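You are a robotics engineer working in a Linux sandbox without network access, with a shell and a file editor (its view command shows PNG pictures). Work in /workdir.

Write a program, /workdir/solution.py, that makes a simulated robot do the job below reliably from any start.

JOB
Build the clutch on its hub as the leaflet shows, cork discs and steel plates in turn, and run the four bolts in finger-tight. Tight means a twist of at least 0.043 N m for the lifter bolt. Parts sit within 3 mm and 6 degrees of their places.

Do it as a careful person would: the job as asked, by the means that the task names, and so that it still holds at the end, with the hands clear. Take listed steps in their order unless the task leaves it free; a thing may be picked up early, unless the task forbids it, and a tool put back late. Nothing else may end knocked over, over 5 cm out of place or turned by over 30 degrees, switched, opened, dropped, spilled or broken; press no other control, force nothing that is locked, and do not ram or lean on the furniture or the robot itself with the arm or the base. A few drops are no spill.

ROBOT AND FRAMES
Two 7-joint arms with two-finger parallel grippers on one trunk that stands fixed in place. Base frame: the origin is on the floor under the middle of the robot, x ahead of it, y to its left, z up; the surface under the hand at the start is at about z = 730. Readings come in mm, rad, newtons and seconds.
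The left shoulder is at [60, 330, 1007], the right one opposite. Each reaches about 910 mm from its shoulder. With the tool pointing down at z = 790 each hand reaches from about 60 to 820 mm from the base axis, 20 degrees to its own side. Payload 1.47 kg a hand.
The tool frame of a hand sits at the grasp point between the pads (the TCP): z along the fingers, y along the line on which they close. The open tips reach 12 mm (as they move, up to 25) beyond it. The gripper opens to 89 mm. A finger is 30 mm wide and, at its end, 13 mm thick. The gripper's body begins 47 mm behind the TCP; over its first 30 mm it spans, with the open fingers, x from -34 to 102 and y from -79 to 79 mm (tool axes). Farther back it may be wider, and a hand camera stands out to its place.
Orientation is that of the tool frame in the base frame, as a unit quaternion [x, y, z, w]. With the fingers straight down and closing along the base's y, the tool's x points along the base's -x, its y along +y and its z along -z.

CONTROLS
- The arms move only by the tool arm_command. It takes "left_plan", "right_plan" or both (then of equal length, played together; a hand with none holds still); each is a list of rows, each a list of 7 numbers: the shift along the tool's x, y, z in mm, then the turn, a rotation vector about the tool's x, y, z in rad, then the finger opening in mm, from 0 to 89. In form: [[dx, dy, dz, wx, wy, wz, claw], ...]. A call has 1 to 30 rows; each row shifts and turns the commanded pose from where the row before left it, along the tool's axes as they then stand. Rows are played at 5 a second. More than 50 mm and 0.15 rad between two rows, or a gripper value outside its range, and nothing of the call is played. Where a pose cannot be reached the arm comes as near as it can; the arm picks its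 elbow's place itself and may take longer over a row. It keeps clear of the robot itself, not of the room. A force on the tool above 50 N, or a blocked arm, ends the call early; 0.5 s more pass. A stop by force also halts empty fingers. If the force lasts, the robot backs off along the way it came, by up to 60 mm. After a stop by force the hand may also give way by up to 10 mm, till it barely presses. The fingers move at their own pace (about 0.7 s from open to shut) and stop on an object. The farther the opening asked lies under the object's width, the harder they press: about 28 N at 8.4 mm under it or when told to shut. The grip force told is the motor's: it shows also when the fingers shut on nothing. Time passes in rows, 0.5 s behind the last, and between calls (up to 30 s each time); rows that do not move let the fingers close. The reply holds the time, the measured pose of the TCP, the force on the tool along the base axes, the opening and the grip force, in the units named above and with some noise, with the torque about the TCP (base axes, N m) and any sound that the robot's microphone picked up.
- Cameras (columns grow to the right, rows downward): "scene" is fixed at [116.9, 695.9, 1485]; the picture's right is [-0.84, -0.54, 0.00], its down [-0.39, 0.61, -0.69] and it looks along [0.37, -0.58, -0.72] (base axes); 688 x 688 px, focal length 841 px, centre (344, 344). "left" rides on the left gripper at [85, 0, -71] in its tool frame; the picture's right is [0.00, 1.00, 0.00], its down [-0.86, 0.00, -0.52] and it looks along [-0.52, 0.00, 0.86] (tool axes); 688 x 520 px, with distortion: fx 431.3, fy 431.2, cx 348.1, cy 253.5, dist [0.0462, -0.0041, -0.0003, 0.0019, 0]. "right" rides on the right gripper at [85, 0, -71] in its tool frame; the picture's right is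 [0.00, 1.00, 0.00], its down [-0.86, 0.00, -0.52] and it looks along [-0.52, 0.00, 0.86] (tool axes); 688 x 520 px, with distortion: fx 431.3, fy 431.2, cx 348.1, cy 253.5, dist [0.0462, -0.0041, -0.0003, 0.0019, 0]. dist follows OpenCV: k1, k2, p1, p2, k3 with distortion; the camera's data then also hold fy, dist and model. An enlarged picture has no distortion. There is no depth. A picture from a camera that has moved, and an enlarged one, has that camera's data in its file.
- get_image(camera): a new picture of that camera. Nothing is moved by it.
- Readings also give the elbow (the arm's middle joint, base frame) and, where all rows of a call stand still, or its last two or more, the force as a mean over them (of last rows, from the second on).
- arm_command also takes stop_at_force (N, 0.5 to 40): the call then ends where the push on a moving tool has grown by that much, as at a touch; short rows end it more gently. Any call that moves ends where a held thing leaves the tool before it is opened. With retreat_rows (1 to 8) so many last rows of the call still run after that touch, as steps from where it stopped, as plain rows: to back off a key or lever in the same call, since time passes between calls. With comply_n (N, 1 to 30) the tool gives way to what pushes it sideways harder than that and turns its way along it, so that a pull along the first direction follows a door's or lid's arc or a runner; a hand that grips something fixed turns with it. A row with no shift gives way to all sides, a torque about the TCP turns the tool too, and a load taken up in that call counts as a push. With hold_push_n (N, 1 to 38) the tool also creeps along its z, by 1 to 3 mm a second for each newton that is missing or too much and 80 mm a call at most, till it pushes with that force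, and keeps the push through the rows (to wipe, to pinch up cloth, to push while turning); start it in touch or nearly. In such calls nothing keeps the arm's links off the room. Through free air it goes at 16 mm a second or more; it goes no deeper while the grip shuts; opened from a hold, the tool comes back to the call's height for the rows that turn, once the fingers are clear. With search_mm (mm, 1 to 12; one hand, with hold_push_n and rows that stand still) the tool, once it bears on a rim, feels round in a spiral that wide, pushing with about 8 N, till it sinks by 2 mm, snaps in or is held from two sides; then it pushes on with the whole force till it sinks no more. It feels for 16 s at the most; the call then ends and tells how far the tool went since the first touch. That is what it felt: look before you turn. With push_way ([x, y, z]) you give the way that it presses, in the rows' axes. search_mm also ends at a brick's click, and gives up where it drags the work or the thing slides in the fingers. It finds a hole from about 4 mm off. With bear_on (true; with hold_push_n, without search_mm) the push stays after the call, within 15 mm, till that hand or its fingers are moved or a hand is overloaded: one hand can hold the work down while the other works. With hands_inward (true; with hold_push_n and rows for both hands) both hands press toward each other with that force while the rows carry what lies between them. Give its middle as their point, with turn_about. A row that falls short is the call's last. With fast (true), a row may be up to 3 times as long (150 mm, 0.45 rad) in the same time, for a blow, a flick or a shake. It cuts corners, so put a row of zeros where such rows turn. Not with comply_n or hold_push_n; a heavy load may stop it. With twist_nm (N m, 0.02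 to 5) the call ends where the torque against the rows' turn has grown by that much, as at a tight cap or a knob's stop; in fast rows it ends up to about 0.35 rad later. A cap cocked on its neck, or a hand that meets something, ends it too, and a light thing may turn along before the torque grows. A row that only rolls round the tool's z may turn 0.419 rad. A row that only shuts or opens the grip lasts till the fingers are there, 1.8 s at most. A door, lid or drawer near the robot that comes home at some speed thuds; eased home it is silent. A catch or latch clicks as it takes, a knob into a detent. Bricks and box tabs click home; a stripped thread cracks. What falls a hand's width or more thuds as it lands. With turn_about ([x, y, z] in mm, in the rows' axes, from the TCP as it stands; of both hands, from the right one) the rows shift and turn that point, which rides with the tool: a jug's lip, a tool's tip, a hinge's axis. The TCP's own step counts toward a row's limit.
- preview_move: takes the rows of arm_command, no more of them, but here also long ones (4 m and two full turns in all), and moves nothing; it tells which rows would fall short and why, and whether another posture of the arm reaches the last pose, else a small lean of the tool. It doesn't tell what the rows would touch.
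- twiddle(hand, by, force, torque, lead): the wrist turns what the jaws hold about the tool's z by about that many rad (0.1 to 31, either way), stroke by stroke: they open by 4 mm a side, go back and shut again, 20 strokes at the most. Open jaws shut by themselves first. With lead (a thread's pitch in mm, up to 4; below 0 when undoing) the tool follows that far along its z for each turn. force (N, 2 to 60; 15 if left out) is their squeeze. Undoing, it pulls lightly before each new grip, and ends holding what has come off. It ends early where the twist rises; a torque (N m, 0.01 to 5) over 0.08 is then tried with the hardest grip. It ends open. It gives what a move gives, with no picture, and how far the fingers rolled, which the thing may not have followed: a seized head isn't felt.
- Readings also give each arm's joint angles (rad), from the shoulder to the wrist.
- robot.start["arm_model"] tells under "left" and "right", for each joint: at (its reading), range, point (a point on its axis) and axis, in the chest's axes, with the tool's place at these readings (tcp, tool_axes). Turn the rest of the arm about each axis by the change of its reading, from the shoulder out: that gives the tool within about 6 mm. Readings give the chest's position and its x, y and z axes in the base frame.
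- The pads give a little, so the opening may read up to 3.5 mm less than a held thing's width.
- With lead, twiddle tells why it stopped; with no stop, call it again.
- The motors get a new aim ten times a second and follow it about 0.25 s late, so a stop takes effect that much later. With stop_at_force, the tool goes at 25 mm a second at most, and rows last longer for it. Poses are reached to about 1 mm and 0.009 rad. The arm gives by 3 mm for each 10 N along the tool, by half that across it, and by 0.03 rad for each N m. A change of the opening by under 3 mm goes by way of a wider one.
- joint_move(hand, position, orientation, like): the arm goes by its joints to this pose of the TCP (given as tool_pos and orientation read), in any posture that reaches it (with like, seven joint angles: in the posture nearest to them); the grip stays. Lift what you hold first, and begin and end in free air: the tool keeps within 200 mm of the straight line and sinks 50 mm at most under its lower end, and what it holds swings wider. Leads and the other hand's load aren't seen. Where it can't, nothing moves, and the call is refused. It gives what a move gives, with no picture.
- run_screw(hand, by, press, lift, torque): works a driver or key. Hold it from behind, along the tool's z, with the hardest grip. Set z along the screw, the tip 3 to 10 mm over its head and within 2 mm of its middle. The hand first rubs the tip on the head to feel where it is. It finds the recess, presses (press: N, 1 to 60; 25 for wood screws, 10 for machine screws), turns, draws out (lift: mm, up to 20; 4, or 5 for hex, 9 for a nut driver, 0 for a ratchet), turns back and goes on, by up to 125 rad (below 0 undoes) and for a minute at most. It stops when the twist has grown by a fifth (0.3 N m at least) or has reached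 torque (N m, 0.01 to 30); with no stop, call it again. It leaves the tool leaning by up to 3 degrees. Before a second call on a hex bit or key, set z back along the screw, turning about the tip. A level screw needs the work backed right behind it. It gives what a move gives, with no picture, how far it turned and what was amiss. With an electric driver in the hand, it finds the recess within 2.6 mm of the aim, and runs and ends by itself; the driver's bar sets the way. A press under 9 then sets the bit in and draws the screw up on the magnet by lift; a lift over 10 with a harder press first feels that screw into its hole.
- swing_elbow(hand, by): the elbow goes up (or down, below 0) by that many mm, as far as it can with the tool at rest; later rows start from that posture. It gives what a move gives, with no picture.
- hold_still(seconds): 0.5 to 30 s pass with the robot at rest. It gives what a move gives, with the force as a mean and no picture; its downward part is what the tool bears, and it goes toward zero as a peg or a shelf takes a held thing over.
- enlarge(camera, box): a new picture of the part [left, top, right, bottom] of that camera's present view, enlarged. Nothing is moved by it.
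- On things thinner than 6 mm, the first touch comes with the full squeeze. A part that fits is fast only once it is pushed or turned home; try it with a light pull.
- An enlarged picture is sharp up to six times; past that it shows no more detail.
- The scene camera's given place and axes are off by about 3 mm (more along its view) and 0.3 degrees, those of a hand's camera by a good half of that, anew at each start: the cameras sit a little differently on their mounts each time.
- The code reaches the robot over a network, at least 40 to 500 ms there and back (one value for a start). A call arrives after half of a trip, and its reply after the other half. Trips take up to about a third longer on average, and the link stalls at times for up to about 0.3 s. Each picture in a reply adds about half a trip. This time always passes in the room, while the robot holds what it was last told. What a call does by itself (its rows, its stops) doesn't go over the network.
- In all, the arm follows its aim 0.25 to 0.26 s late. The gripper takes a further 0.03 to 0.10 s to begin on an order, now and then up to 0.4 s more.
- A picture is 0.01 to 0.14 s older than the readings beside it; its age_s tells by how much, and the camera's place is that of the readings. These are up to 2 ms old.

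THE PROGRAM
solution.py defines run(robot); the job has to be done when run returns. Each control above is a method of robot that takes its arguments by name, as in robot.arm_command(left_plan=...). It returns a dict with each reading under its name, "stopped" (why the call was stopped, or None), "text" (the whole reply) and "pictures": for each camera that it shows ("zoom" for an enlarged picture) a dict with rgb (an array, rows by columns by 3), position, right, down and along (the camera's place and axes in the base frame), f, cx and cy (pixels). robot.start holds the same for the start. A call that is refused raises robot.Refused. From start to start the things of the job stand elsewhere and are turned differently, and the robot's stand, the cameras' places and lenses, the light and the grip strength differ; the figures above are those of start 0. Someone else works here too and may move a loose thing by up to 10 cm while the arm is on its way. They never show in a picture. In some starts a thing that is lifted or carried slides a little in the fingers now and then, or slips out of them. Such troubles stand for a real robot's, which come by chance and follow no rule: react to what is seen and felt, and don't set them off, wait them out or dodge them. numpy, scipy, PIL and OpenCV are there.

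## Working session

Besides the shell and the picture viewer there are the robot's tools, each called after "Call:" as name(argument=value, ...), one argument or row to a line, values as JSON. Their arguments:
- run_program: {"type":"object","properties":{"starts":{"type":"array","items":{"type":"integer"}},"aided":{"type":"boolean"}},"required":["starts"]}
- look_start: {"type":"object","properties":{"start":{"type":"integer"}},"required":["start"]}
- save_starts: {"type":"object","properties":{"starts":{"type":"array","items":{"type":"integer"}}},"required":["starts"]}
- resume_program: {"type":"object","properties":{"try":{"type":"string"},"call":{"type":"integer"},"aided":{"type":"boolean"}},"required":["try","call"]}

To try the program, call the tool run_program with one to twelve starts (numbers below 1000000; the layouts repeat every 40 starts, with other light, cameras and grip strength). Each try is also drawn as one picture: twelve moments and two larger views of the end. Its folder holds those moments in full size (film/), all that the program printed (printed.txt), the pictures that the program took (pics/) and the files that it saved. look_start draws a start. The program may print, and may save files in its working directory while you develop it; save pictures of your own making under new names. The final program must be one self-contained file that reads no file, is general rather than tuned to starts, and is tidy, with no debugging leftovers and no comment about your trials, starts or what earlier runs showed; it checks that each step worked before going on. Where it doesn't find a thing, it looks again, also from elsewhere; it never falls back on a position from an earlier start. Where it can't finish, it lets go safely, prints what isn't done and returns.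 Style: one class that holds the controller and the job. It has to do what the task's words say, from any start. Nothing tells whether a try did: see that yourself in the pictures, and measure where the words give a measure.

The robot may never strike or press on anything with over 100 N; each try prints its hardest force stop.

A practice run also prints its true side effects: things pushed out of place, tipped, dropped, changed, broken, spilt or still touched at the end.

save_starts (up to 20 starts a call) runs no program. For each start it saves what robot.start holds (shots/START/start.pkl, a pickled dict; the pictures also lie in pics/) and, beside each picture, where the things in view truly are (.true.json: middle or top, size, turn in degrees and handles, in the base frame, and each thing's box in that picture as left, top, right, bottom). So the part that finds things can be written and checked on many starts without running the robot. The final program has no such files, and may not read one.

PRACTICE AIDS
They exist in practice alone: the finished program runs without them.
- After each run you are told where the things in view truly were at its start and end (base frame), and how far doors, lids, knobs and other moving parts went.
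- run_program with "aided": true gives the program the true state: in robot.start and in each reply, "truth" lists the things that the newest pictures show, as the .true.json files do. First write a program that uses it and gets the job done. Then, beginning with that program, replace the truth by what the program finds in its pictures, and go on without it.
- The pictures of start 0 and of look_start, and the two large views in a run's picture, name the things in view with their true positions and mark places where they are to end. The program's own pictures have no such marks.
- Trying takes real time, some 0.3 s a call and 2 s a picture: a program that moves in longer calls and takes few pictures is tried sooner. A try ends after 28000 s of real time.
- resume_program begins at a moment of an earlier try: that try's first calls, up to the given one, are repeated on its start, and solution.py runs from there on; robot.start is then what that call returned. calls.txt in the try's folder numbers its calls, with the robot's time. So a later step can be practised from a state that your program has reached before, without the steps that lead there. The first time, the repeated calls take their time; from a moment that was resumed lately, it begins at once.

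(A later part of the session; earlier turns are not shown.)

```bash
cd /workdir; cat src/m_core.py src/n_travel.py
```

```text
# ------------------------------------------------------------------ the job

class Clutch:
    """Drives the robot and builds the clutch."""

    def __init__(self, robot):
        self.robot = robot
        self.state = dict(robot.start)
        self.arms = {hand: self.read_arm(hand) for hand in HANDS}
        self.aim = {hand: self.measured(hand) for hand in HANDS}
        self.claw = {hand: self.opening(hand) for hand in HANDS}
        self.mount = {hand: MOUNT for hand in HANDS}
        self.bench_edge = -487.0
        self.leaflet = np.zeros((0, 4))
        self.bench = np.zeros(GRID.shape[:2], np.uint8)
        self.area, self.plain = self.bench > 0, self.bench > 0
        self.ground = np.full(GRID.shape[:2], TABLE)
        self.tried, self.setbacks = [], []
        self.hub, self.sightings = None, []
        self.loose, self.built = [], []
        self.load = dict.fromkeys(HANDS)

    # -------------------------------------------------------------- readings

    def read_arm(self, hand):
        model = self.state["arm_model"][hand]
        chest, points = np.array(self.state["chest position"], float), np.array(model["point"], float)
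        return Record(chest=chest, points=points, axes=unit(model["axis"]), at=np.array(model["at"]),
                      limits=np.array(model["range"]), shoulder=chest + points[0],
                      tool=(np.array(model["tcp"]), np.array(model["tool_axes"]).T),
                      side=1 if hand == "right" else -1)

    def call(self, control, **arguments):
        reply = getattr(self.robot, control)(**arguments)
        self.state.update(reply)
        return reply

    def measured(self, hand):
        return (np.array(self.state[hand + "_tool_pos"], float),
                Rotation.from_quat(self.state[hand + "_orientation"]).as_matrix())

    def opening(self, hand):
        return float(np.clip(self.state[hand + "_opening"], 0, WIDE_OPEN))

    def tool(self, hand):
        """Best guess of the tool's pose: the reading and the aim each err by about as much."""
        change = change_between(self.aim[hand], self.measured(hand))
        return moved(self.aim[hand], change * (0.55 if norm(change[:3]) < 3 else 1))

    # ---------------------------------------------------------------- motion

    def play(self, hand, rows, **options):
        """Plays rows; tells whether they ran to their end."""
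        rows = [[float(value) for value in row] for row in rows]
        reply = self.call("arm_command", **{hand + "_plan": rows}, **options)
        for row in rows:
            self.aim[hand] = compose(self.aim[hand], (row[:3], turn(row[3:6])))
        gave_way = "hold_push_n" in options or "comply_n" in options
        if reply["stopped"] or gave_way or norm(self.aim[hand][0] - self.measured(hand)[0]) > 8:
            self.aim[hand] = self.measured(hand)
        return not reply["stopped"]

    def follow(self, hand, poses, **options):
        """Moves the tool through poses, a row for each."""
        steps = [compose(inverse(a), b) for a, b in zip([self.aim[hand], *poses], poses)]
        rows = [[*shift, *turn_of(axes), self.claw[hand]] for shift, axes in steps]
        return all(self.play(hand, rows[k:k + 30], **options) for k in range(0, len(rows), 30))

    def slide(self, hand, pose, step=20.0, **options):
        """Moves the tool along a straight line, so many mm a row."""
        return self.follow(hand, poses_between(self.aim[hand], pose, step)[1:], **options)

    def shift(self, hand, offset, step=20.0, **options):
        return self.slide(hand, (self.aim[hand][0] + offset, self.aim[hand][1]), step, **options)

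    def set_claw(self, hand, opening, rows=1):
        self.claw[hand] = float(np.clip(opening, 0, WIDE_OPEN))
        self.play(hand, [[0, 0, 0, 0, 0, 0, self.claw[hand]]] * rows)

    def press(self, hand, force, way=-UP, rows=5, **options):
        """Creeps on along a way until the tool pushes with a force."""
        self.play(hand, [[0, 0, 0, 0, 0, 0, self.claw[hand]]] * rows, hold_push_n=force,
                  push_way=(way @ self.aim[hand][1]).tolist(), **options)

    def posture(self, hand, pose):
        """Joint angles that reach a pose and keep the arm off the wall, or None."""
        for lean in (0, 25, 50, 80):
            angles = arm_angles(self.arms[hand], pose, lean)
            if angles is None or hand == "left":
                return angles
            if forearm_edge(*arm_chain(self.arms[hand], angles)[:2]) > self.bench_edge:
                return angles
        return None

    def swing_to(self, hand, pose, angles, splits=3):
        """A move by the joints, split up if it is refused; tells whether it got there."""
        try:
            reply = self.call("joint_move", hand=hand, position=pose[0].tolist(), like=angles.tolist(),
                              orientation=Rotation.from_matrix(pose[1]).as_quat().tolist())
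        except self.robot.Refused as refusal:
            log('REFUSED', refusal)  #D
            between = 0.6 * self.joints(hand) + 0.4 * angles
            return (splits > 0 and self.swing_to(hand, arm_chain(self.arms[hand], between)[2], between, splits - 1)
                    and self.swing_to(hand, pose, angles, splits - 1))
        arrived = not reply["stopped"] and norm(self.measured(hand)[0] - pose[0]) < 6
        self.aim[hand] = pose if arrived else self.measured(hand)
        return arrived

    # -------------------------------------------------------------- pictures

    def picture(self, hand, box=(0, 0, *FRAME)):
        reply = self.call("enlarge", camera=hand, box=[int(side) for side in box])
        view = make_view(reply["pictures"]["zoom"])
        view.hand, view.tool = hand, self.tool(hand)
        view.pose = compose(view.tool, self.mount[hand])
        return view

    def look(self, hand, points=None, margin=8.0):
        """A picture, enlarged to these points and a margin in mm, with the fingers masked out."""
        box = (0, 0, *FRAME)
        if points is not None:
            local = to_local(compose(self.tool(hand), self.mount[hand]), np.atleast_2d(points))
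            depth = np.maximum(local[:, 2:], 30)
            pixels, pad = LENS_CENTRE + LENS_FOCAL * local[:, :2] / depth, LENS_FOCAL * margin / depth
            low, high = (np.clip(corner, 0, FRAME) for corner in ((pixels - pad).min(0), (pixels + pad).max(0)))
            size = FRAME * min(1, max(*((high - low) / FRAME), 0.17))
            corner = np.clip((low + high - size) / 2, 0, FRAME - size)
            box = (*corner, *(corner + size))
        view = self.picture(hand, box)
        for block in hand_boxes(self.opening(hand))[:6]:
            corners = project(view, to_world(view.tool, box_corners(block + [[-0.5], [0.5]])))
            cv2.fillConvexPoly(view.free, cv2.convexHull(np.rint(corners).astype(np.int32)), 0)
        return view

    def calibrate(self, hand):
        """Finds where the camera really sits on its hand, from the open fingers in its picture."""
        views = [self.picture(hand, (left, 248, left + 360, 520)) for left in (0, 328)]
        self.mount[hand] = mount_from_fingers(views, WIDE_OPEN - 0.1)

    # ---------------------------------------------------------------- travel

    def joints(self, hand):
        return np.array(self.state[hand + "_joint angles"], float)

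    def surroundings(self, apart_from=None):
        """All that stands on the bench."""
        things = without([self.hub, *self.built, *self.loose], apart_from) if self.hub else []
        base = [balls(to_world(self.hub.pose, BASE_PLATE), 3)] if self.hub else []
        return np.vstack([self.leaflet, *base] + [balls(skin(thing), 0) for thing in things])

    def obstacles(self, hand):
        """All that a hand must keep clear of, the other arm included."""
        other = other_than(hand)
        points, _, tool = arm_chain(self.arms[other], self.joints(other))
        others_hand = to_world(tool, [(0, 0, -20), (0, -35, -70), (0, 35, -70), (55, 0, -80), (0, 0, -140)])
        return np.vstack([self.surroundings(), arm_balls(points) + [0, 0, 0, 20], balls(others_hand, 70)])

    def room(self, pose, obstacles, opening, shut=None, floor=RIB_TOP + 4):
        """The least clearance of a hand at this pose; its body needs more than its fingers."""
        boxes = hand_boxes(opening, shut)
        local = to_local(pose, obstacles[:, :3])
        near = norm(local - [20, 0, -120]) < 200 + obstacles[:, 3]
        corners = to_world(pose, box_corners(boxes))
        gaps = np.minimum(box_gaps(boxes, local[near], obstacles[near, 3]),
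                          corners[..., 1].min(1) - self.bench_edge + 14)
        return min(gaps[:4].min(), gaps[4:6].min() - 2, gaps[6:].min() - 5, corners[4:, :, 2].min() - floor)

    def arm_room(self, hand, angles, obstacles):
        points, ways, _ = arm_chain(self.arms[hand], angles)
        links = arm_balls(points)
        other_shoulder = self.arms[other_than(hand)].shoulder[:2] * [1, 0.8]
        gap = min(ball_gap(links, obstacles[obstacles[:, 2] > TABLE + 45]), links[:, 2].min() - TABLE - 85,
                  norm(links[-3:, :2] - other_shoulder).min() - 135)
        if hand == "right":
            gap = min(gap, forearm_edge(points, ways) - self.bench_edge + 5, links[:, 1].min() - 50 - self.bench_edge)
        return gap

    def strain(self, hand, pose, obstacles, per_radian=0.0):
        """How awkward a pose is for an arm, with a cost for the way there; None where the arm cannot take it."""
        angles = self.posture(hand, pose)
        if angles is None or abs(angles[5]) < 0.2 or abs(angles[6]) > 2.6 or self.arm_room(hand, angles, obstacles) < 0:
            return None
        return (max(0, abs(angles[6]) - 1.6) + max(0, abs(angles[4]) - 1.0) + 8 * max(0, 0.4 - abs(angles[5]))
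                + 4 * max(0, 1.0 - angles[3]) + 3 * max(0, angles[3] - 2.7) + 2 * abs(angles[2])
                + per_radian * abs(angles - self.joints(hand)).max())

    def load_points(self, hand, pose):
        load = self.load[hand]
        return to_world(compose(pose, load.held), SURFACES[load.kind][::5]) if load else np.zeros((0, 3))

    def lowest(self, hand, pose):
        corners = to_world(pose, box_corners(hand_boxes(self.opening(hand)))).reshape(-1, 3)
        return np.vstack([corners, self.load_points(hand, pose)])[:, 2].min()

    def lifted(self, hand, pose):
        return pose[0] + UP * max(0, CRUISE - self.lowest(hand, pose)), pose[1]

    def way_is_clear(self, hand, postures, obstacles):
        """Whether an arm that goes through these postures draws away from all that is near and meets nothing."""
        poses = [arm_chain(self.arms[hand], angles)[2] for angles in postures]
        changes = np.array([change_between(poses[0], pose) for pose in poses])
        steps = np.diff(changes, axis=0, prepend=0)
        gone = np.cumsum(norm(steps[:, :3]) + 100 * norm(steps[:, 3:]))
        rooms = []
        for angles, pose in zip(postures, poses):
            carried = self.load_points(hand, pose)
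            gaps = [self.room(pose, obstacles, self.opening(hand)), self.arm_room(hand, angles, obstacles) + 12]
            if len(carried):
                near = obstacles[norm(obstacles[:, :3] - carried.mean(0)) < 80 + obstacles[:, 3]]
                gaps += [ball_gap(balls(carried, 0), near), carried[:, 1].min() - self.bench_edge + 14]
            rooms.append(min(gaps))

        def keeps(values, enough, slope):
            ramps = np.minimum(values[0] + slope * gone, values[-1] + slope * (gone[-1] - gone))
            return (values >= np.minimum(enough, ramps - 2)).all()

        if norm(changes[:, :2]).max() < 8 and norm(changes[:, 3:]).max() < 0.1:
            return keeps(rooms, 2, 0)
        return keeps(rooms, 10, 0.1) and keeps([self.lowest(hand, pose) for pose in poses], TABLE + 50, 0.6)

    def swing_is_clear(self, hand, start, end, obstacles):
        count = int(max(norm(change_between(*(arm_chain(self.arms[hand], angles)[2] for angles in (start, end)))[:3]),
                        250 * abs(end - start).max()) / 22)
        return self.way_is_clear(hand, np.linspace(start, end, count + 3), obstacles)

    def line_is_clear(self, hand, start, end, obstacles):
        postures = [arm_angles(self.arms[hand], pose) for pose in poses_between(start, end, 25)]
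        return (all(angles is not None and abs(angles[6]) < 2.7 for angles in postures)
                and abs(np.diff(postures, axis=0)).max() < 0.7 and self.arm_room(hand, postures[-1], obstacles) > 0
                and self.way_is_clear(hand, postures, obstacles))

    def ready_pose(self, hand):
        return np.array([430, 470 if hand == "left" else self.bench_edge + 170, 1000.0]), hand_axes(180, 0)

    def rest_pose(self, hand):
        """A pose so high that the other arm can work under it."""
        return self.ready_pose(hand)[0] + [120, 0, 250], hand_axes(180, 45)

    def rise(self, hand):
        """Lifts the tool straight up, and the elbow too if the arm has let it sink."""
        self.slide(hand, self.lifted(hand, self.aim[hand]))
        if abs(self.joints(hand)[2]) > 0.6:
            self.call("swing_elbow", hand=hand, by=300)
            log('ELBOW', np.degrees(self.joints(hand)).round())  #D

    def carry(self, hand, pose):
        """Takes the load to a pose along straight lines, without swinging it; tells whether it got there."""
        stops = [self.aim[hand], self.lifted(hand, self.aim[hand]), self.lifted(hand, pose), pose]
        legs, obstacles = list(zip(stops, stops[1:])), self.obstacles(hand)
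        return (all(self.line_is_clear(hand, *leg, obstacles) for leg in legs)
                and not log('carry', hand, pose[0])  #D
                and self.follow(hand, [step for leg in legs for step in poses_between(*leg, 25)[1:]])
                and norm(self.measured(hand)[0] - pose[0]) < 6)

    def swing_by_route(self, hand, pose):
        obstacles, over, ready = self.obstacles(hand), self.lifted(hand, pose), self.ready_pose(hand)
        high = self.lifted(hand, self.aim[hand])
        halfway, above = ((high[0] + over[0]) / 2 + [-40, 0, 80], ready[1]), (high[0] + 100 * UP, high[1])
        for route in ([], [over], [high], [high, over], [high, halfway, over], [above, over], [high, ready, over],
                      [above, ready, over]):
            route = [stop for stop in route if min(norm(change_between(stop, end)) for end in (self.aim[hand], pose)) > 1e-3]
            postures = [self.joints(hand)] + [self.posture(hand, stop) for stop in (*route, pose)]
            if all(angles is not None for angles in postures) and all(
                    self.swing_is_clear(hand, a, b, obstacles) for a, b in zip(postures, postures[1:])):
                log('travel', hand, len(route), pose[0], np.degrees(postures[-1]).round())  #D
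                return all(self.swing_to(hand, stop, angles) for stop, angles in zip((*route, pose), postures[1:]))
        return False

    def travel(self, hand, pose):
        """Takes the tool, with its load if it has one, to a pose by a clear route; tells whether it got there."""
        if self.load[hand] and self.carry(hand, pose):
            return True
        if not self.has_lost(hand) and self.swing_by_route(hand, pose):
            return True
        if self.has_lost(hand):
            return False
        log('RISE', hand, np.degrees(self.joints(hand)).round())  #D
        self.rise(hand)
        arrived = self.swing_by_route(hand, pose)
        if not arrived: log('NO TRAVEL', hand, pose[0], pose[1][:, 2], pose[1][:, 0])  #D
        return arrived

    def rest(self, hand):
        if norm(self.aim[hand][0] - self.rest_pose(hand)[0]) > 10:
            self.travel(hand, self.rest_pose(hand))

    def make_way_for(self, hand):
        self.rest(other_than(hand))

    def hands_for(self, point):
        return HANDS if point[1] > 0 else HANDS[::-1]

    def viewpoints(self, hand, point, distance, slope, bearings, obstacles):
        """Poses from which a camera sees a point at one elevation, each with its cost."""
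        for bearing, roll in product(bearings[:1] if slope == 90 else bearings, range(0, 360, 30)):
            eye = point + distance * (about_z(bearing) @ about_y(-slope))[:, 0]
            camera = swing(-UP, point - eye) @ about_z(roll) @ about_x(180 - 9)
            pose = compose((eye, camera), inverse(self.mount[hand]))
            if degrees_between(pose[1][:, 2], -UP) < 78 and self.lowest(hand, pose) > TABLE + 45:
                strain = self.strain(hand, pose, obstacles, 0.5)
                if strain is not None and self.room(pose, obstacles, WIDE_OPEN, self.opening(hand)) > 12:
                    yield strain, pose

    def view_from(self, hand, point, distance, slopes=(90, 75, 62), bearings=range(0, 360, 45)):
        """Takes a camera to where it sees a point from one of these elevations and bearings."""
        self.make_way_for(hand)
        obstacles, choices, tries = self.obstacles(hand), [], 4
        for slope in slopes:
            choices = [(cost - 2.5, pose) for cost, pose in choices]
            choices += self.viewpoints(hand, point, distance, slope, bearings, obstacles)
            choices.sort(key=itemgetter(0))
            while tries and choices and (choices[0][0] < 3 or slope == slopes[-1]):
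                if self.travel(hand, choices.pop(0)[1]):
                    if self.opening(hand) < WIDE_OPEN - 2:
                        self.set_claw(hand, WIDE_OPEN)
                    return True
                tries -= 1
        return False
```

```bash
cd /workdir; cat src/o_find.py src/f_hint.py
```

```text
    # --------------------------------------------------------------- looking

    def covers_of(self, thing):
        return without([self.hub, *self.built, *self.loose], thing)

    def is_hidden(self, hand, tool, thing):
        """Whether the hub hides most of a thing from the camera of a hand at this pose."""
        camera = Record(pose=compose(tool, self.mount[hand]))
        return behind_things(skin(thing), camera, [self.hub, *self.built]).mean() > 0.6 and not self.is_on_hub(thing)

    def see_again(self, hand, thing, doubt):
        """Fits a thing anew where it is thought to be; tells whether it is there, as far as can be seen."""
        if self.is_hidden(hand, self.tool(hand), thing):
            log('  blind')  #D
            return True
        view = self.look(hand, skin(thing), 5 + 2 * np.sqrt(doubt[0, 0]))
        found = fit(view, thing.kind, thing.pose, doubt, self.covers_of(thing))
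        log('  again', desc(found), 'moved', change_between(thing.pose, found.pose)[:3])  #D
        if convincing(found):
            thing.pose, thing.doubt = found.pose, found.doubt + camera_doubt(view, found)
        return convincing(found)

    def find_hub(self):
        """Looks over the bench for the hub; tells whether it is found."""
        for x, y in ((470, -110), (470, 130), (470, -290), (640, -110), (640, 130), (340, 0)):
            hand = self.hands_for((x, y))[0]
            if self.view_from(hand, np.array([x, y, TABLE]), OVERVIEW):
                for point in hub_hints(plan_of(self.look(hand), BASE_TOP + 15))[:3]:
                    view = self.look(hand, point, 95)
                    foot = on_level(view, project(view, point), BASE_TOP + FLANGE_TOP) - FLANGE_TOP * UP
                    hub = max((fit(view, "hub", (foot, about_z(yaw)), spread(5, 1, 0.3, 5)) for yaw in (0, -15, 15)),
                              key=attrgetter("score"))
                    log('hub', desc(hub))  #D
                    if hub.score > LIKELY:
                        self.hub = hub
                        return True
        return False

    def see_hub(self, hand, view):
        """The hub and what is on it as this camera places them; while it is bare, the sighting is kept."""
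        hub = self.hub
        if in_sight(view, skin(hub)).mean() > 0.6:
            found = fit(self.look(hand, skin(hub)), "hub", hub.pose, spread(2.5, 2, 0.3, 0.6), self.built)
            log('  hub', desc(found))  #D
            hub = found if found.score > LIKELY else hub
        if hub is not self.hub and not self.built:
            self.sightings.append((*hub.pose[0][:2], heading(hub.pose[1][:, 0]), pixels_per_mm(view, hub.pose[0]) ** 2))
            x, y, yaw = np.average(np.array(self.sightings)[:, :3], 0, [row[3] for row in self.sightings])
            self.hub.pose = (np.array([x, y, BASE_TOP]), about_z(yaw))
        shift = compose(hub.pose, inverse(self.hub.pose))
        return [hub] + [Record(kind=part.kind, pose=compose(shift, part.pose)) for part in self.built]

    def map_bench(self, plan):
        """Adds to the map of the bench, and from it finds the edge by the wall and the foot of the leaflet."""
        ground = opened(plan.wood | plan.yellow | plan.green | plan.blue, 4).astype(np.uint8)
        outlines = cv2.findContours(ground, cv2.RETR_EXTERNAL, cv2.CHAIN_APPROX_SIMPLE)[0]
        cv2.drawContours(self.bench, [line for line in outlines if cv2.contourArea(line) > 2000], -1, 1, cv2.FILLED)
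        self.plain |= opened(plan.shown & (abs(plan.edges) < 0.3), 12)
        offset = GRID - self.hub.pose[0][:2]
        inside = ((offset > WORK_AREA[0]) & (offset < WORK_AREA[1])).all(-1)
        rows, columns = ((self.bench * inside).sum(axis) > 40 for axis in (1, 0))
        self.bench_edge = min([self.bench_edge, *GRID[0, columns, 1]])
        beyond = np.cumsum(opened(self.bench == 0, 16) & (offset[..., 0] > 265), 0) > 0
        self.area = cv2.erode(np.uint8(np.outer(rows, columns) & ~beyond), disc(8)) > 0
        feet = GRID[beyond.argmax(0), np.arange(GRID.shape[1])][beyond.any(0) & inside.any(0)][::7]
        self.leaflet = np.array([(x + 8 + 0.4 * z, y, TABLE + z, 12) for x, y in feet for z in range(0, 300, 15)
                                 if x < self.hub.pose[0][0] + WORK_AREA[1][0] - 40]).reshape(-1, 4)

    def note(self, hand, point, kinds, fixed):
        """Looks closely at a hint, and lists the part that is there if it is a new one."""
        view = self.look(hand, point, SHAPES[kinds[0]].radius + 18)
        on_base = (abs(to_local(self.hub.pose, point)[:2]) < BASE_SIZE).all()
        floor = BASE_TOP if on_base or kinds[0] not in SLIM else TABLE + 3
        found = recognise(view, point, kinds, floor, fixed + (self.loose if kinds == ROUND else []))
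        log('  hint', kinds[0], point[:2], 'proof %.2f' % found.proof, desc(found))  #D
        if not convincing(found, 0.17 if found.kind == "star" else 0.06):
            return
        wide = found.kind in ROUND
        taken = [middle(other) for other in self.loose + fixed[1:] if (other.kind in ROUND) == wide]
        taken += [] if wide else [to_world(fixed[0].pose, (*screw, 3)) for screw in SCREWS]
        apart = norm(project(view, np.reshape(taken, (-1, 3))) - project(view, middle(found)))
        if (apart > (3 if wide else 8) * pixels_per_mm(view, point)).all():
            found.doubt, found.failures = found.doubt + camera_doubt(view, found), 0
            self.loose.append(found)
            log('NEW', desc(found))  #D

    def take_stock(self, hand, centre, reach):
        """Brings the list of loose parts up to date, as far as the camera sees them round a point."""
        view = self.look(hand)
        fixed = self.see_hub(hand, view) if norm((self.hub.pose[0] - centre)[:2]) < reach + 70 else [self.hub, *self.built]
        from_above = view.pose[1][2, 2] < -0.75
        if from_above:
            self.map_bench(plan_of(view, TABLE))
        for thing in list(self.loose):
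            points = skin(thing)
            shown = (in_sight(view, points) & ~behind_things(points, view, fixed)).mean()
            if shown > 0.6 and norm((middle(thing) - centre)[:2]) < reach:
                if not self.see_again(hand, thing, thing.doubt + camera_doubt(view, thing)) and shown > 0.8:
                    self.loose = without(self.loose, thing)
                    log('GONE', desc(thing))  #D
        plan = plan_of(view, PART_LEVEL)
        if from_above:
            self.ground = np.where(plan.shown, ground_in(plan, fixed + self.loose), self.ground)
        allowed = self.area & (norm(GRID - centre[:2]) < reach) & (cv2.erode(np.uint8(plan.shown), disc(6)) > 0)
        unseen = allowed & (cv2.erode(np.uint8(plan.shown), disc(20)) > 0) & from_above
        for _ in range(12):
            hints = round_hints(plan, fixed + self.loose, unseen)
            if not hints:
                break
            unseen &= ~footprint(hints[0], 8)
            self.note(hand, hints[0], ROUND, fixed)
        if self.lacks("star"):
            for point in star_hints(plan, allowed & ~explained_by(plan, fixed + self.of_kind("gold"), 6))[:2]:
                self.note(hand, point, ("star",), fixed)
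        for kind in filter(self.lacks, SLIM):
            for point in patch_hints(plan, fixed + self.loose, allowed, kind)[:8]:
                self.note(hand, point, (kind,), fixed)

    def inspect(self, point, distance, slopes=(90, 75, 62), bearings=range(0, 360, 45)):
        """Takes stock round a point with whichever camera can get there."""
        for hand in self.hands_for(point):
            if self.view_from(hand, point, distance, slopes, bearings):
                log('inspect', hand, point, distance, slopes)  #D
                self.take_stock(hand, point, 0.6 * distance)
                return

    def stations(self):
        """Points that cover the work area, those on the right of the hub first."""
        offsets = [(-20, -110), (205, -110), (205, -345), (-20, -345), (-20, 125), (205, 125), (205, 360), (-20, 360)]
        return [np.r_[self.hub.pose[0][:2] + offset, TABLE] for offset in offsets]

    def peek_under(self, bearing):
        """Takes stock of what lies under the hub's flange on one side."""
        point = self.hub.pose[0] + 25 * spoke(float(bearing)) + 8 * UP
        self.inspect(point, 210, (33, 40), (bearing, bearing - 20, bearing + 20))

    def survey(self):
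        for point in self.stations():
            self.inspect(point, OVERVIEW)
        for bearing in (135, 225, 315, 45):
            self.peek_under(bearing)

    def of_kind(self, kind):
        return [thing for thing in self.loose if thing.kind == kind]

    def lacks(self, kind):
        """Whether fewer parts of a kind are known than are still to be fitted."""
        return len(self.of_kind(kind)) < sum(name == kind for name, _ in STEPS[len(self.built):])

    def search(self, kind, count):
        """Looks round, and again from elsewhere, till so many parts of a kind are known; tells whether they are."""
        looks = [partial(self.inspect, self.hub.pose[0], 300)]
        looks += [partial(self.peek_under, bearing) for bearing in range(0, 360, 60) if kind in SLIM]
        looks += [partial(self.inspect, point, distance, slopes)
                  for distance, slopes in ((OVERVIEW, (90, 75)), (320, (58, 70))) for point in self.stations()]
        while looks and len(self.of_kind(kind)) < count:
            looks.pop(0)()
        return len(self.of_kind(kind)) >= count


# ------------------------------------------------------------------ finding
# The bench is mapped on a grid. A tint is the logarithm of red and of blue against green.

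CELL = 2.0
GRID = np.moveaxis(np.mgrid[150:1000:CELL, -760:620:CELL], 0, -1)
PART_LEVEL = TABLE + 13
TINTS = {"wood": (0.2, -0.29), "grey": (0.05, -0.08), "yellow": (0.26, -0.54), "green": (-0.2, -0.22),
         "blue": (-0.13, 0.13), "navy": (-0.2, 0.42), "red": (0.62, -0.14)}
# How a loose part may lie: its tilt, the step between the headings to try and the doubt in its tilt, in degrees.
LIES = {"cork": [(0, 360, 6)], "steel": [(0, 360, 6)], "gold": [(0, 360, 6)], "star": [(0, 360, 7), (18, 60, 7)],
        "spring": [(0, 360, 2), (90, 30, 6), (45, 60, 15)],
        "bolt": [(0, 360, 2), (180, 360, 2), (72, 30, 6), (100, 30, 6), (36, 60, 14)]}


def disc(radius):
    size = 2 * int(radius / CELL) + 1
    return cv2.getStructuringElement(cv2.MORPH_ELLIPSE, (size, size))


def opened(mask, radius):
    return cv2.morphologyEx(mask.astype(np.uint8), cv2.MORPH_OPEN, disc(radius)) > 0


def closed(mask, radius):
    return ~opened(~mask, radius)


def cells_of(points):
    cells = np.rint((np.reshape(points, (-1, 3))[:, :2] - GRID[0, 0]) / CELL).astype(int)
    return tuple(np.clip(cells, 0, np.array(GRID.shape[:2]) - 1).T)


def footprint(points, margin):
    """The cells within a margin of these points."""
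    mask = np.zeros(GRID.shape[:2], np.uint8)
    mask[cells_of(points)] = 1
    return cv2.dilate(mask, disc(margin)) > 0


def plan_of(view, z):
    """A view laid on the grid at a height: its colours, its edges, and which surface each cell seems to be.

    An edge is a complex number with twice its direction as the phase.
    """
    pixels = project(view, np.dstack([GRID, np.full(GRID.shape[:2], z)]))
    blur = round(max(0.8, 0.6 * pixels_per_mm(view, on_level(view, view.centre, z))), 1)
    image, shown = sample(log_image(view, blur), pixels), sample(view.free, pixels, cv2.BORDER_CONSTANT) > 0
    colour = np.log(np.exp(image) - 19)
    tint = colour[..., [0, 2]] - colour[..., [1]]
    woody = shown & (norm(tint - TINTS["wood"]) < 0.15)
    if woody.sum() > 500:
        tint += TINTS["wood"] - np.median(tint[woody], 0)
    labels = np.argmin([norm(tint - np.float32(reference)) for reference in TINTS.values()], 0)
    dx, dy = (cv2.Sobel(image, cv2.CV_32F, a, b) / 4 for a, b in ((0, 1), (1, 0)))
    edges = ((dx + 1j * dy) ** 2).sum(-1)
    edges *= cv2.erode(shown.astype(np.uint8), disc(CELL)) / (abs(edges) + 0.15 ** 2)
    return Record(view=view, z=z, light=image.mean(-1), tint=tint, shown=shown, edges=edges,
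                  **{name: shown & (labels == k) for k, name in enumerate(TINTS)})


def explained_by(plan, things, margin):
    """The cells on which these things appear."""
    points = np.vstack([np.zeros((0, 3))] + [skin(thing) for thing in things])
    return footprint(on_level(plan.view, project(plan.view, points), plan.z), margin)


def ground_in(plan, things):
    """For each cell the height of the bench, a board or a rib; ribs show as thin light lines."""
    bare = plan.shown & ~explained_by(plan, things, 3)
    painted, wooden = (cv2.GaussianBlur(np.float32(mask & bare), (0, 0), 2)
                       for mask in (plan.yellow | plan.green | plan.blue | plan.navy, plan.wood))
    board = painted > wooden
    lines = cv2.morphologyEx(np.where(bare, plan.light, plan.light.max()), cv2.MORPH_TOPHAT, disc(4)) * bare
    lines = np.uint8(lines > np.where(cv2.erode(np.uint8(board), disc(4)), 0.06, 0.16))
    _, labels, sizes, _ = cv2.connectedComponentsWithStats(lines)
    ribs = cv2.dilate(lines * (sizes[labels, cv2.CC_STAT_AREA] > 5), disc(2)) > 0
    return np.select([ribs, board], [RIB_TOP, BOARD_TOP], TABLE)


def on_circles(values, radii, width, waves=0):
    """For each cell, the mean of the values on circles round it, weighted by a wave along them."""
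    offsets = np.add.outer(np.arange(-36, 37), 1j * np.arange(-36, 37)) * CELL
    band = sum(np.exp(-0.5 * ((abs(offsets) - radius) / width) ** 2) / radius for radius in radii)
    kernel = band / band.sum() * np.exp(1j * waves * np.angle(offsets))
    parts = (np.real, np.imag) if waves else (np.real,)
    return sum(cv2.filter2D(np.float32(part(values)), -1, np.float32(part(kernel))) for part in parts)


def peaks_of(plan, response, least, apart):
    cells = np.nonzero((response > least) & (response >= cv2.dilate(response, disc(apart))))
    log('peaks', np.c_[GRID[cells], 100 * response[cells]].round().astype(int).tolist()[:12])  #D
    return [np.r_[cell, plan.z] for cell in GRID[cells][np.argsort(-response[cells])]]


def hub_hints(plan):
    """Middles of grey discs with red round them, most likely first."""
    return peaks_of(plan, on_circles(plan.red, (62,), 4) * on_circles(plan.grey, (12, 28, 42), 5), 0.08, 30)


def round_hints(plan, things, allowed):
    """Middles of what may be plates (two circles) or cork discs (a reddish band) other than these things."""
    new = plan.shown & ~explained_by(plan, things, 3)
    redness = cv2.morphologyEx(cv2.blur(plan.tint @ np.float32([1, 0.5]), (2, 2)), cv2.MORPH_TOPHAT, disc(10))
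    edges, band = plan.edges * new, np.minimum(redness / 0.16, 1) * new
    response = np.max([on_circles(edges, (40.4, 51), 1.6, 2), on_circles(edges, (31, 54.5), 1.6, 2),
                       on_circles(band, (45.5,), 2) - on_circles(band, (33, 58), 2)], 0)
    return peaks_of(plan, response * allowed, 0.27, 6)


def star_hints(plan, allowed):
    """Middles of dark rings the size of the star plate's bearing with metal round them."""
    darkness = on_circles(plan.light, (13,), 1) - on_circles(plan.light, (8,), 1)
    return peaks_of(plan, darkness * on_circles(plan.grey, (4, 8, 11), 1.5) * allowed, 0.36, 16)


def patch_hints(plan, things, allowed, kind):
    """Middles of patches with the colour and size of a spring or bolt; the things begin with the hub."""
    base = norm(GRID - on_level(plan.view, project(plan.view, things[0].pose[0]), plan.z)[:2]) < FLANGE
    if kind == "spring":
        mask = closed((plan.navy | plan.blue & base) & ~explained_by(plan, things[1:], 3), 8)
    else:
        mask = opened((plan.grey | plan.wood & base) & ~explained_by(plan, things, 4), CELL)
    glints = base | (plan.light > np.median(plan.light[plan.shown]) + 0.3) | (kind == "spring")
    count, labels = cv2.connectedComponents((mask & allowed).astype(np.uint8))
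    patches = sorted((np.nonzero(labels == label) for label in range(1, count)), key=lambda cells: -len(cells[0]))
    return [np.r_[GRID[cells].mean(0), plan.z] for cells in patches
            if 8 <= len(cells[0]) <= 350 and plan.light[cells].std() > 0.07 and glints[cells].any()]


def first_guess(view, kind, axes, point, floor, covers):
    """The pose on a floor at which what shows of a part appears in the direction of a point."""
    points, pixel = SURFACES[kind][::3] @ axes.T, project(view, point)
    lift = floor - points[:, 2].min()
    origin = np.r_[on_level(view, pixel, lift + points[:, 2].mean())[:2] - points[:, :2].mean(0), lift]
    for _ in range(3 if kind in SLIM else 0):
        shown = (points + origin)[~behind_things(points + origin, view, covers[:1])]
        if len(shown):
            origin += 0.8 * (on_level(view, pixel, shown[:, 2].mean()) - shown.mean(0))
    return origin, axes


def recognise(view, point, kinds, floor, covers):
    """The part of one of these kinds that a view shows best in the direction of a point; the covers begin with the hub."""
    ray = np.r_[(view.pose[0] - point) / (view.pose[0] - point)[2], 0, 0, 0]
    sheltered = kinds[0] in SLIM and norm((point - covers[0].pose[0])[:2]) < FLANGE
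    fits = []
    for kind in kinds:
        for tilt, step, doubt in LIES[kind]:
            prior = spread(2.5, 0.7, doubt, 0.4 * step if 20 < tilt < 160 else 3) + 4.5 ** 2 * np.outer(ray, ray)
            depths = (0, 3, 6, 9) if sheltered and kind == "bolt" and not tilt else (0,)
            for angle, deeper in product(range(0, 180 if tilt == 90 else 360, step), depths):
                origin, axes = first_guess(view, kind, about_z(angle) @ about_y(tilt), point, floor, covers)
                guess = (origin - deeper * unit(ray[:3] * [1, 1, 0]), axes)
                found = fit(view, kind, guess, spread(1.8, 1, doubt, 3) if deeper else prior, covers, True)
                fits.append((found.score + found.proof - 0.012 * doubt - 0.25 * (sheltered and tilt > 0), found))
            best = max(fits, key=itemgetter(0))[1]
            if convincing(best, 0.2):
                return best
    return best


def lies_on(upper, lower):
    """Whether one thing lies over a part of another."""
    if upper is lower or norm(middle(upper) - middle(lower)) > SHAPES[upper.kind].radius + SHAPES[lower.kind].radius:
        return False
    tops, bottoms = skin(upper), skin(lower)
    first, second = np.nonzero(cdist(tops[:, :2], bottoms[:, :2]) < 1.5)
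    return len(first) > 12 and (tops[first, 2] - bottoms[second, 2]).mean() > 0
```

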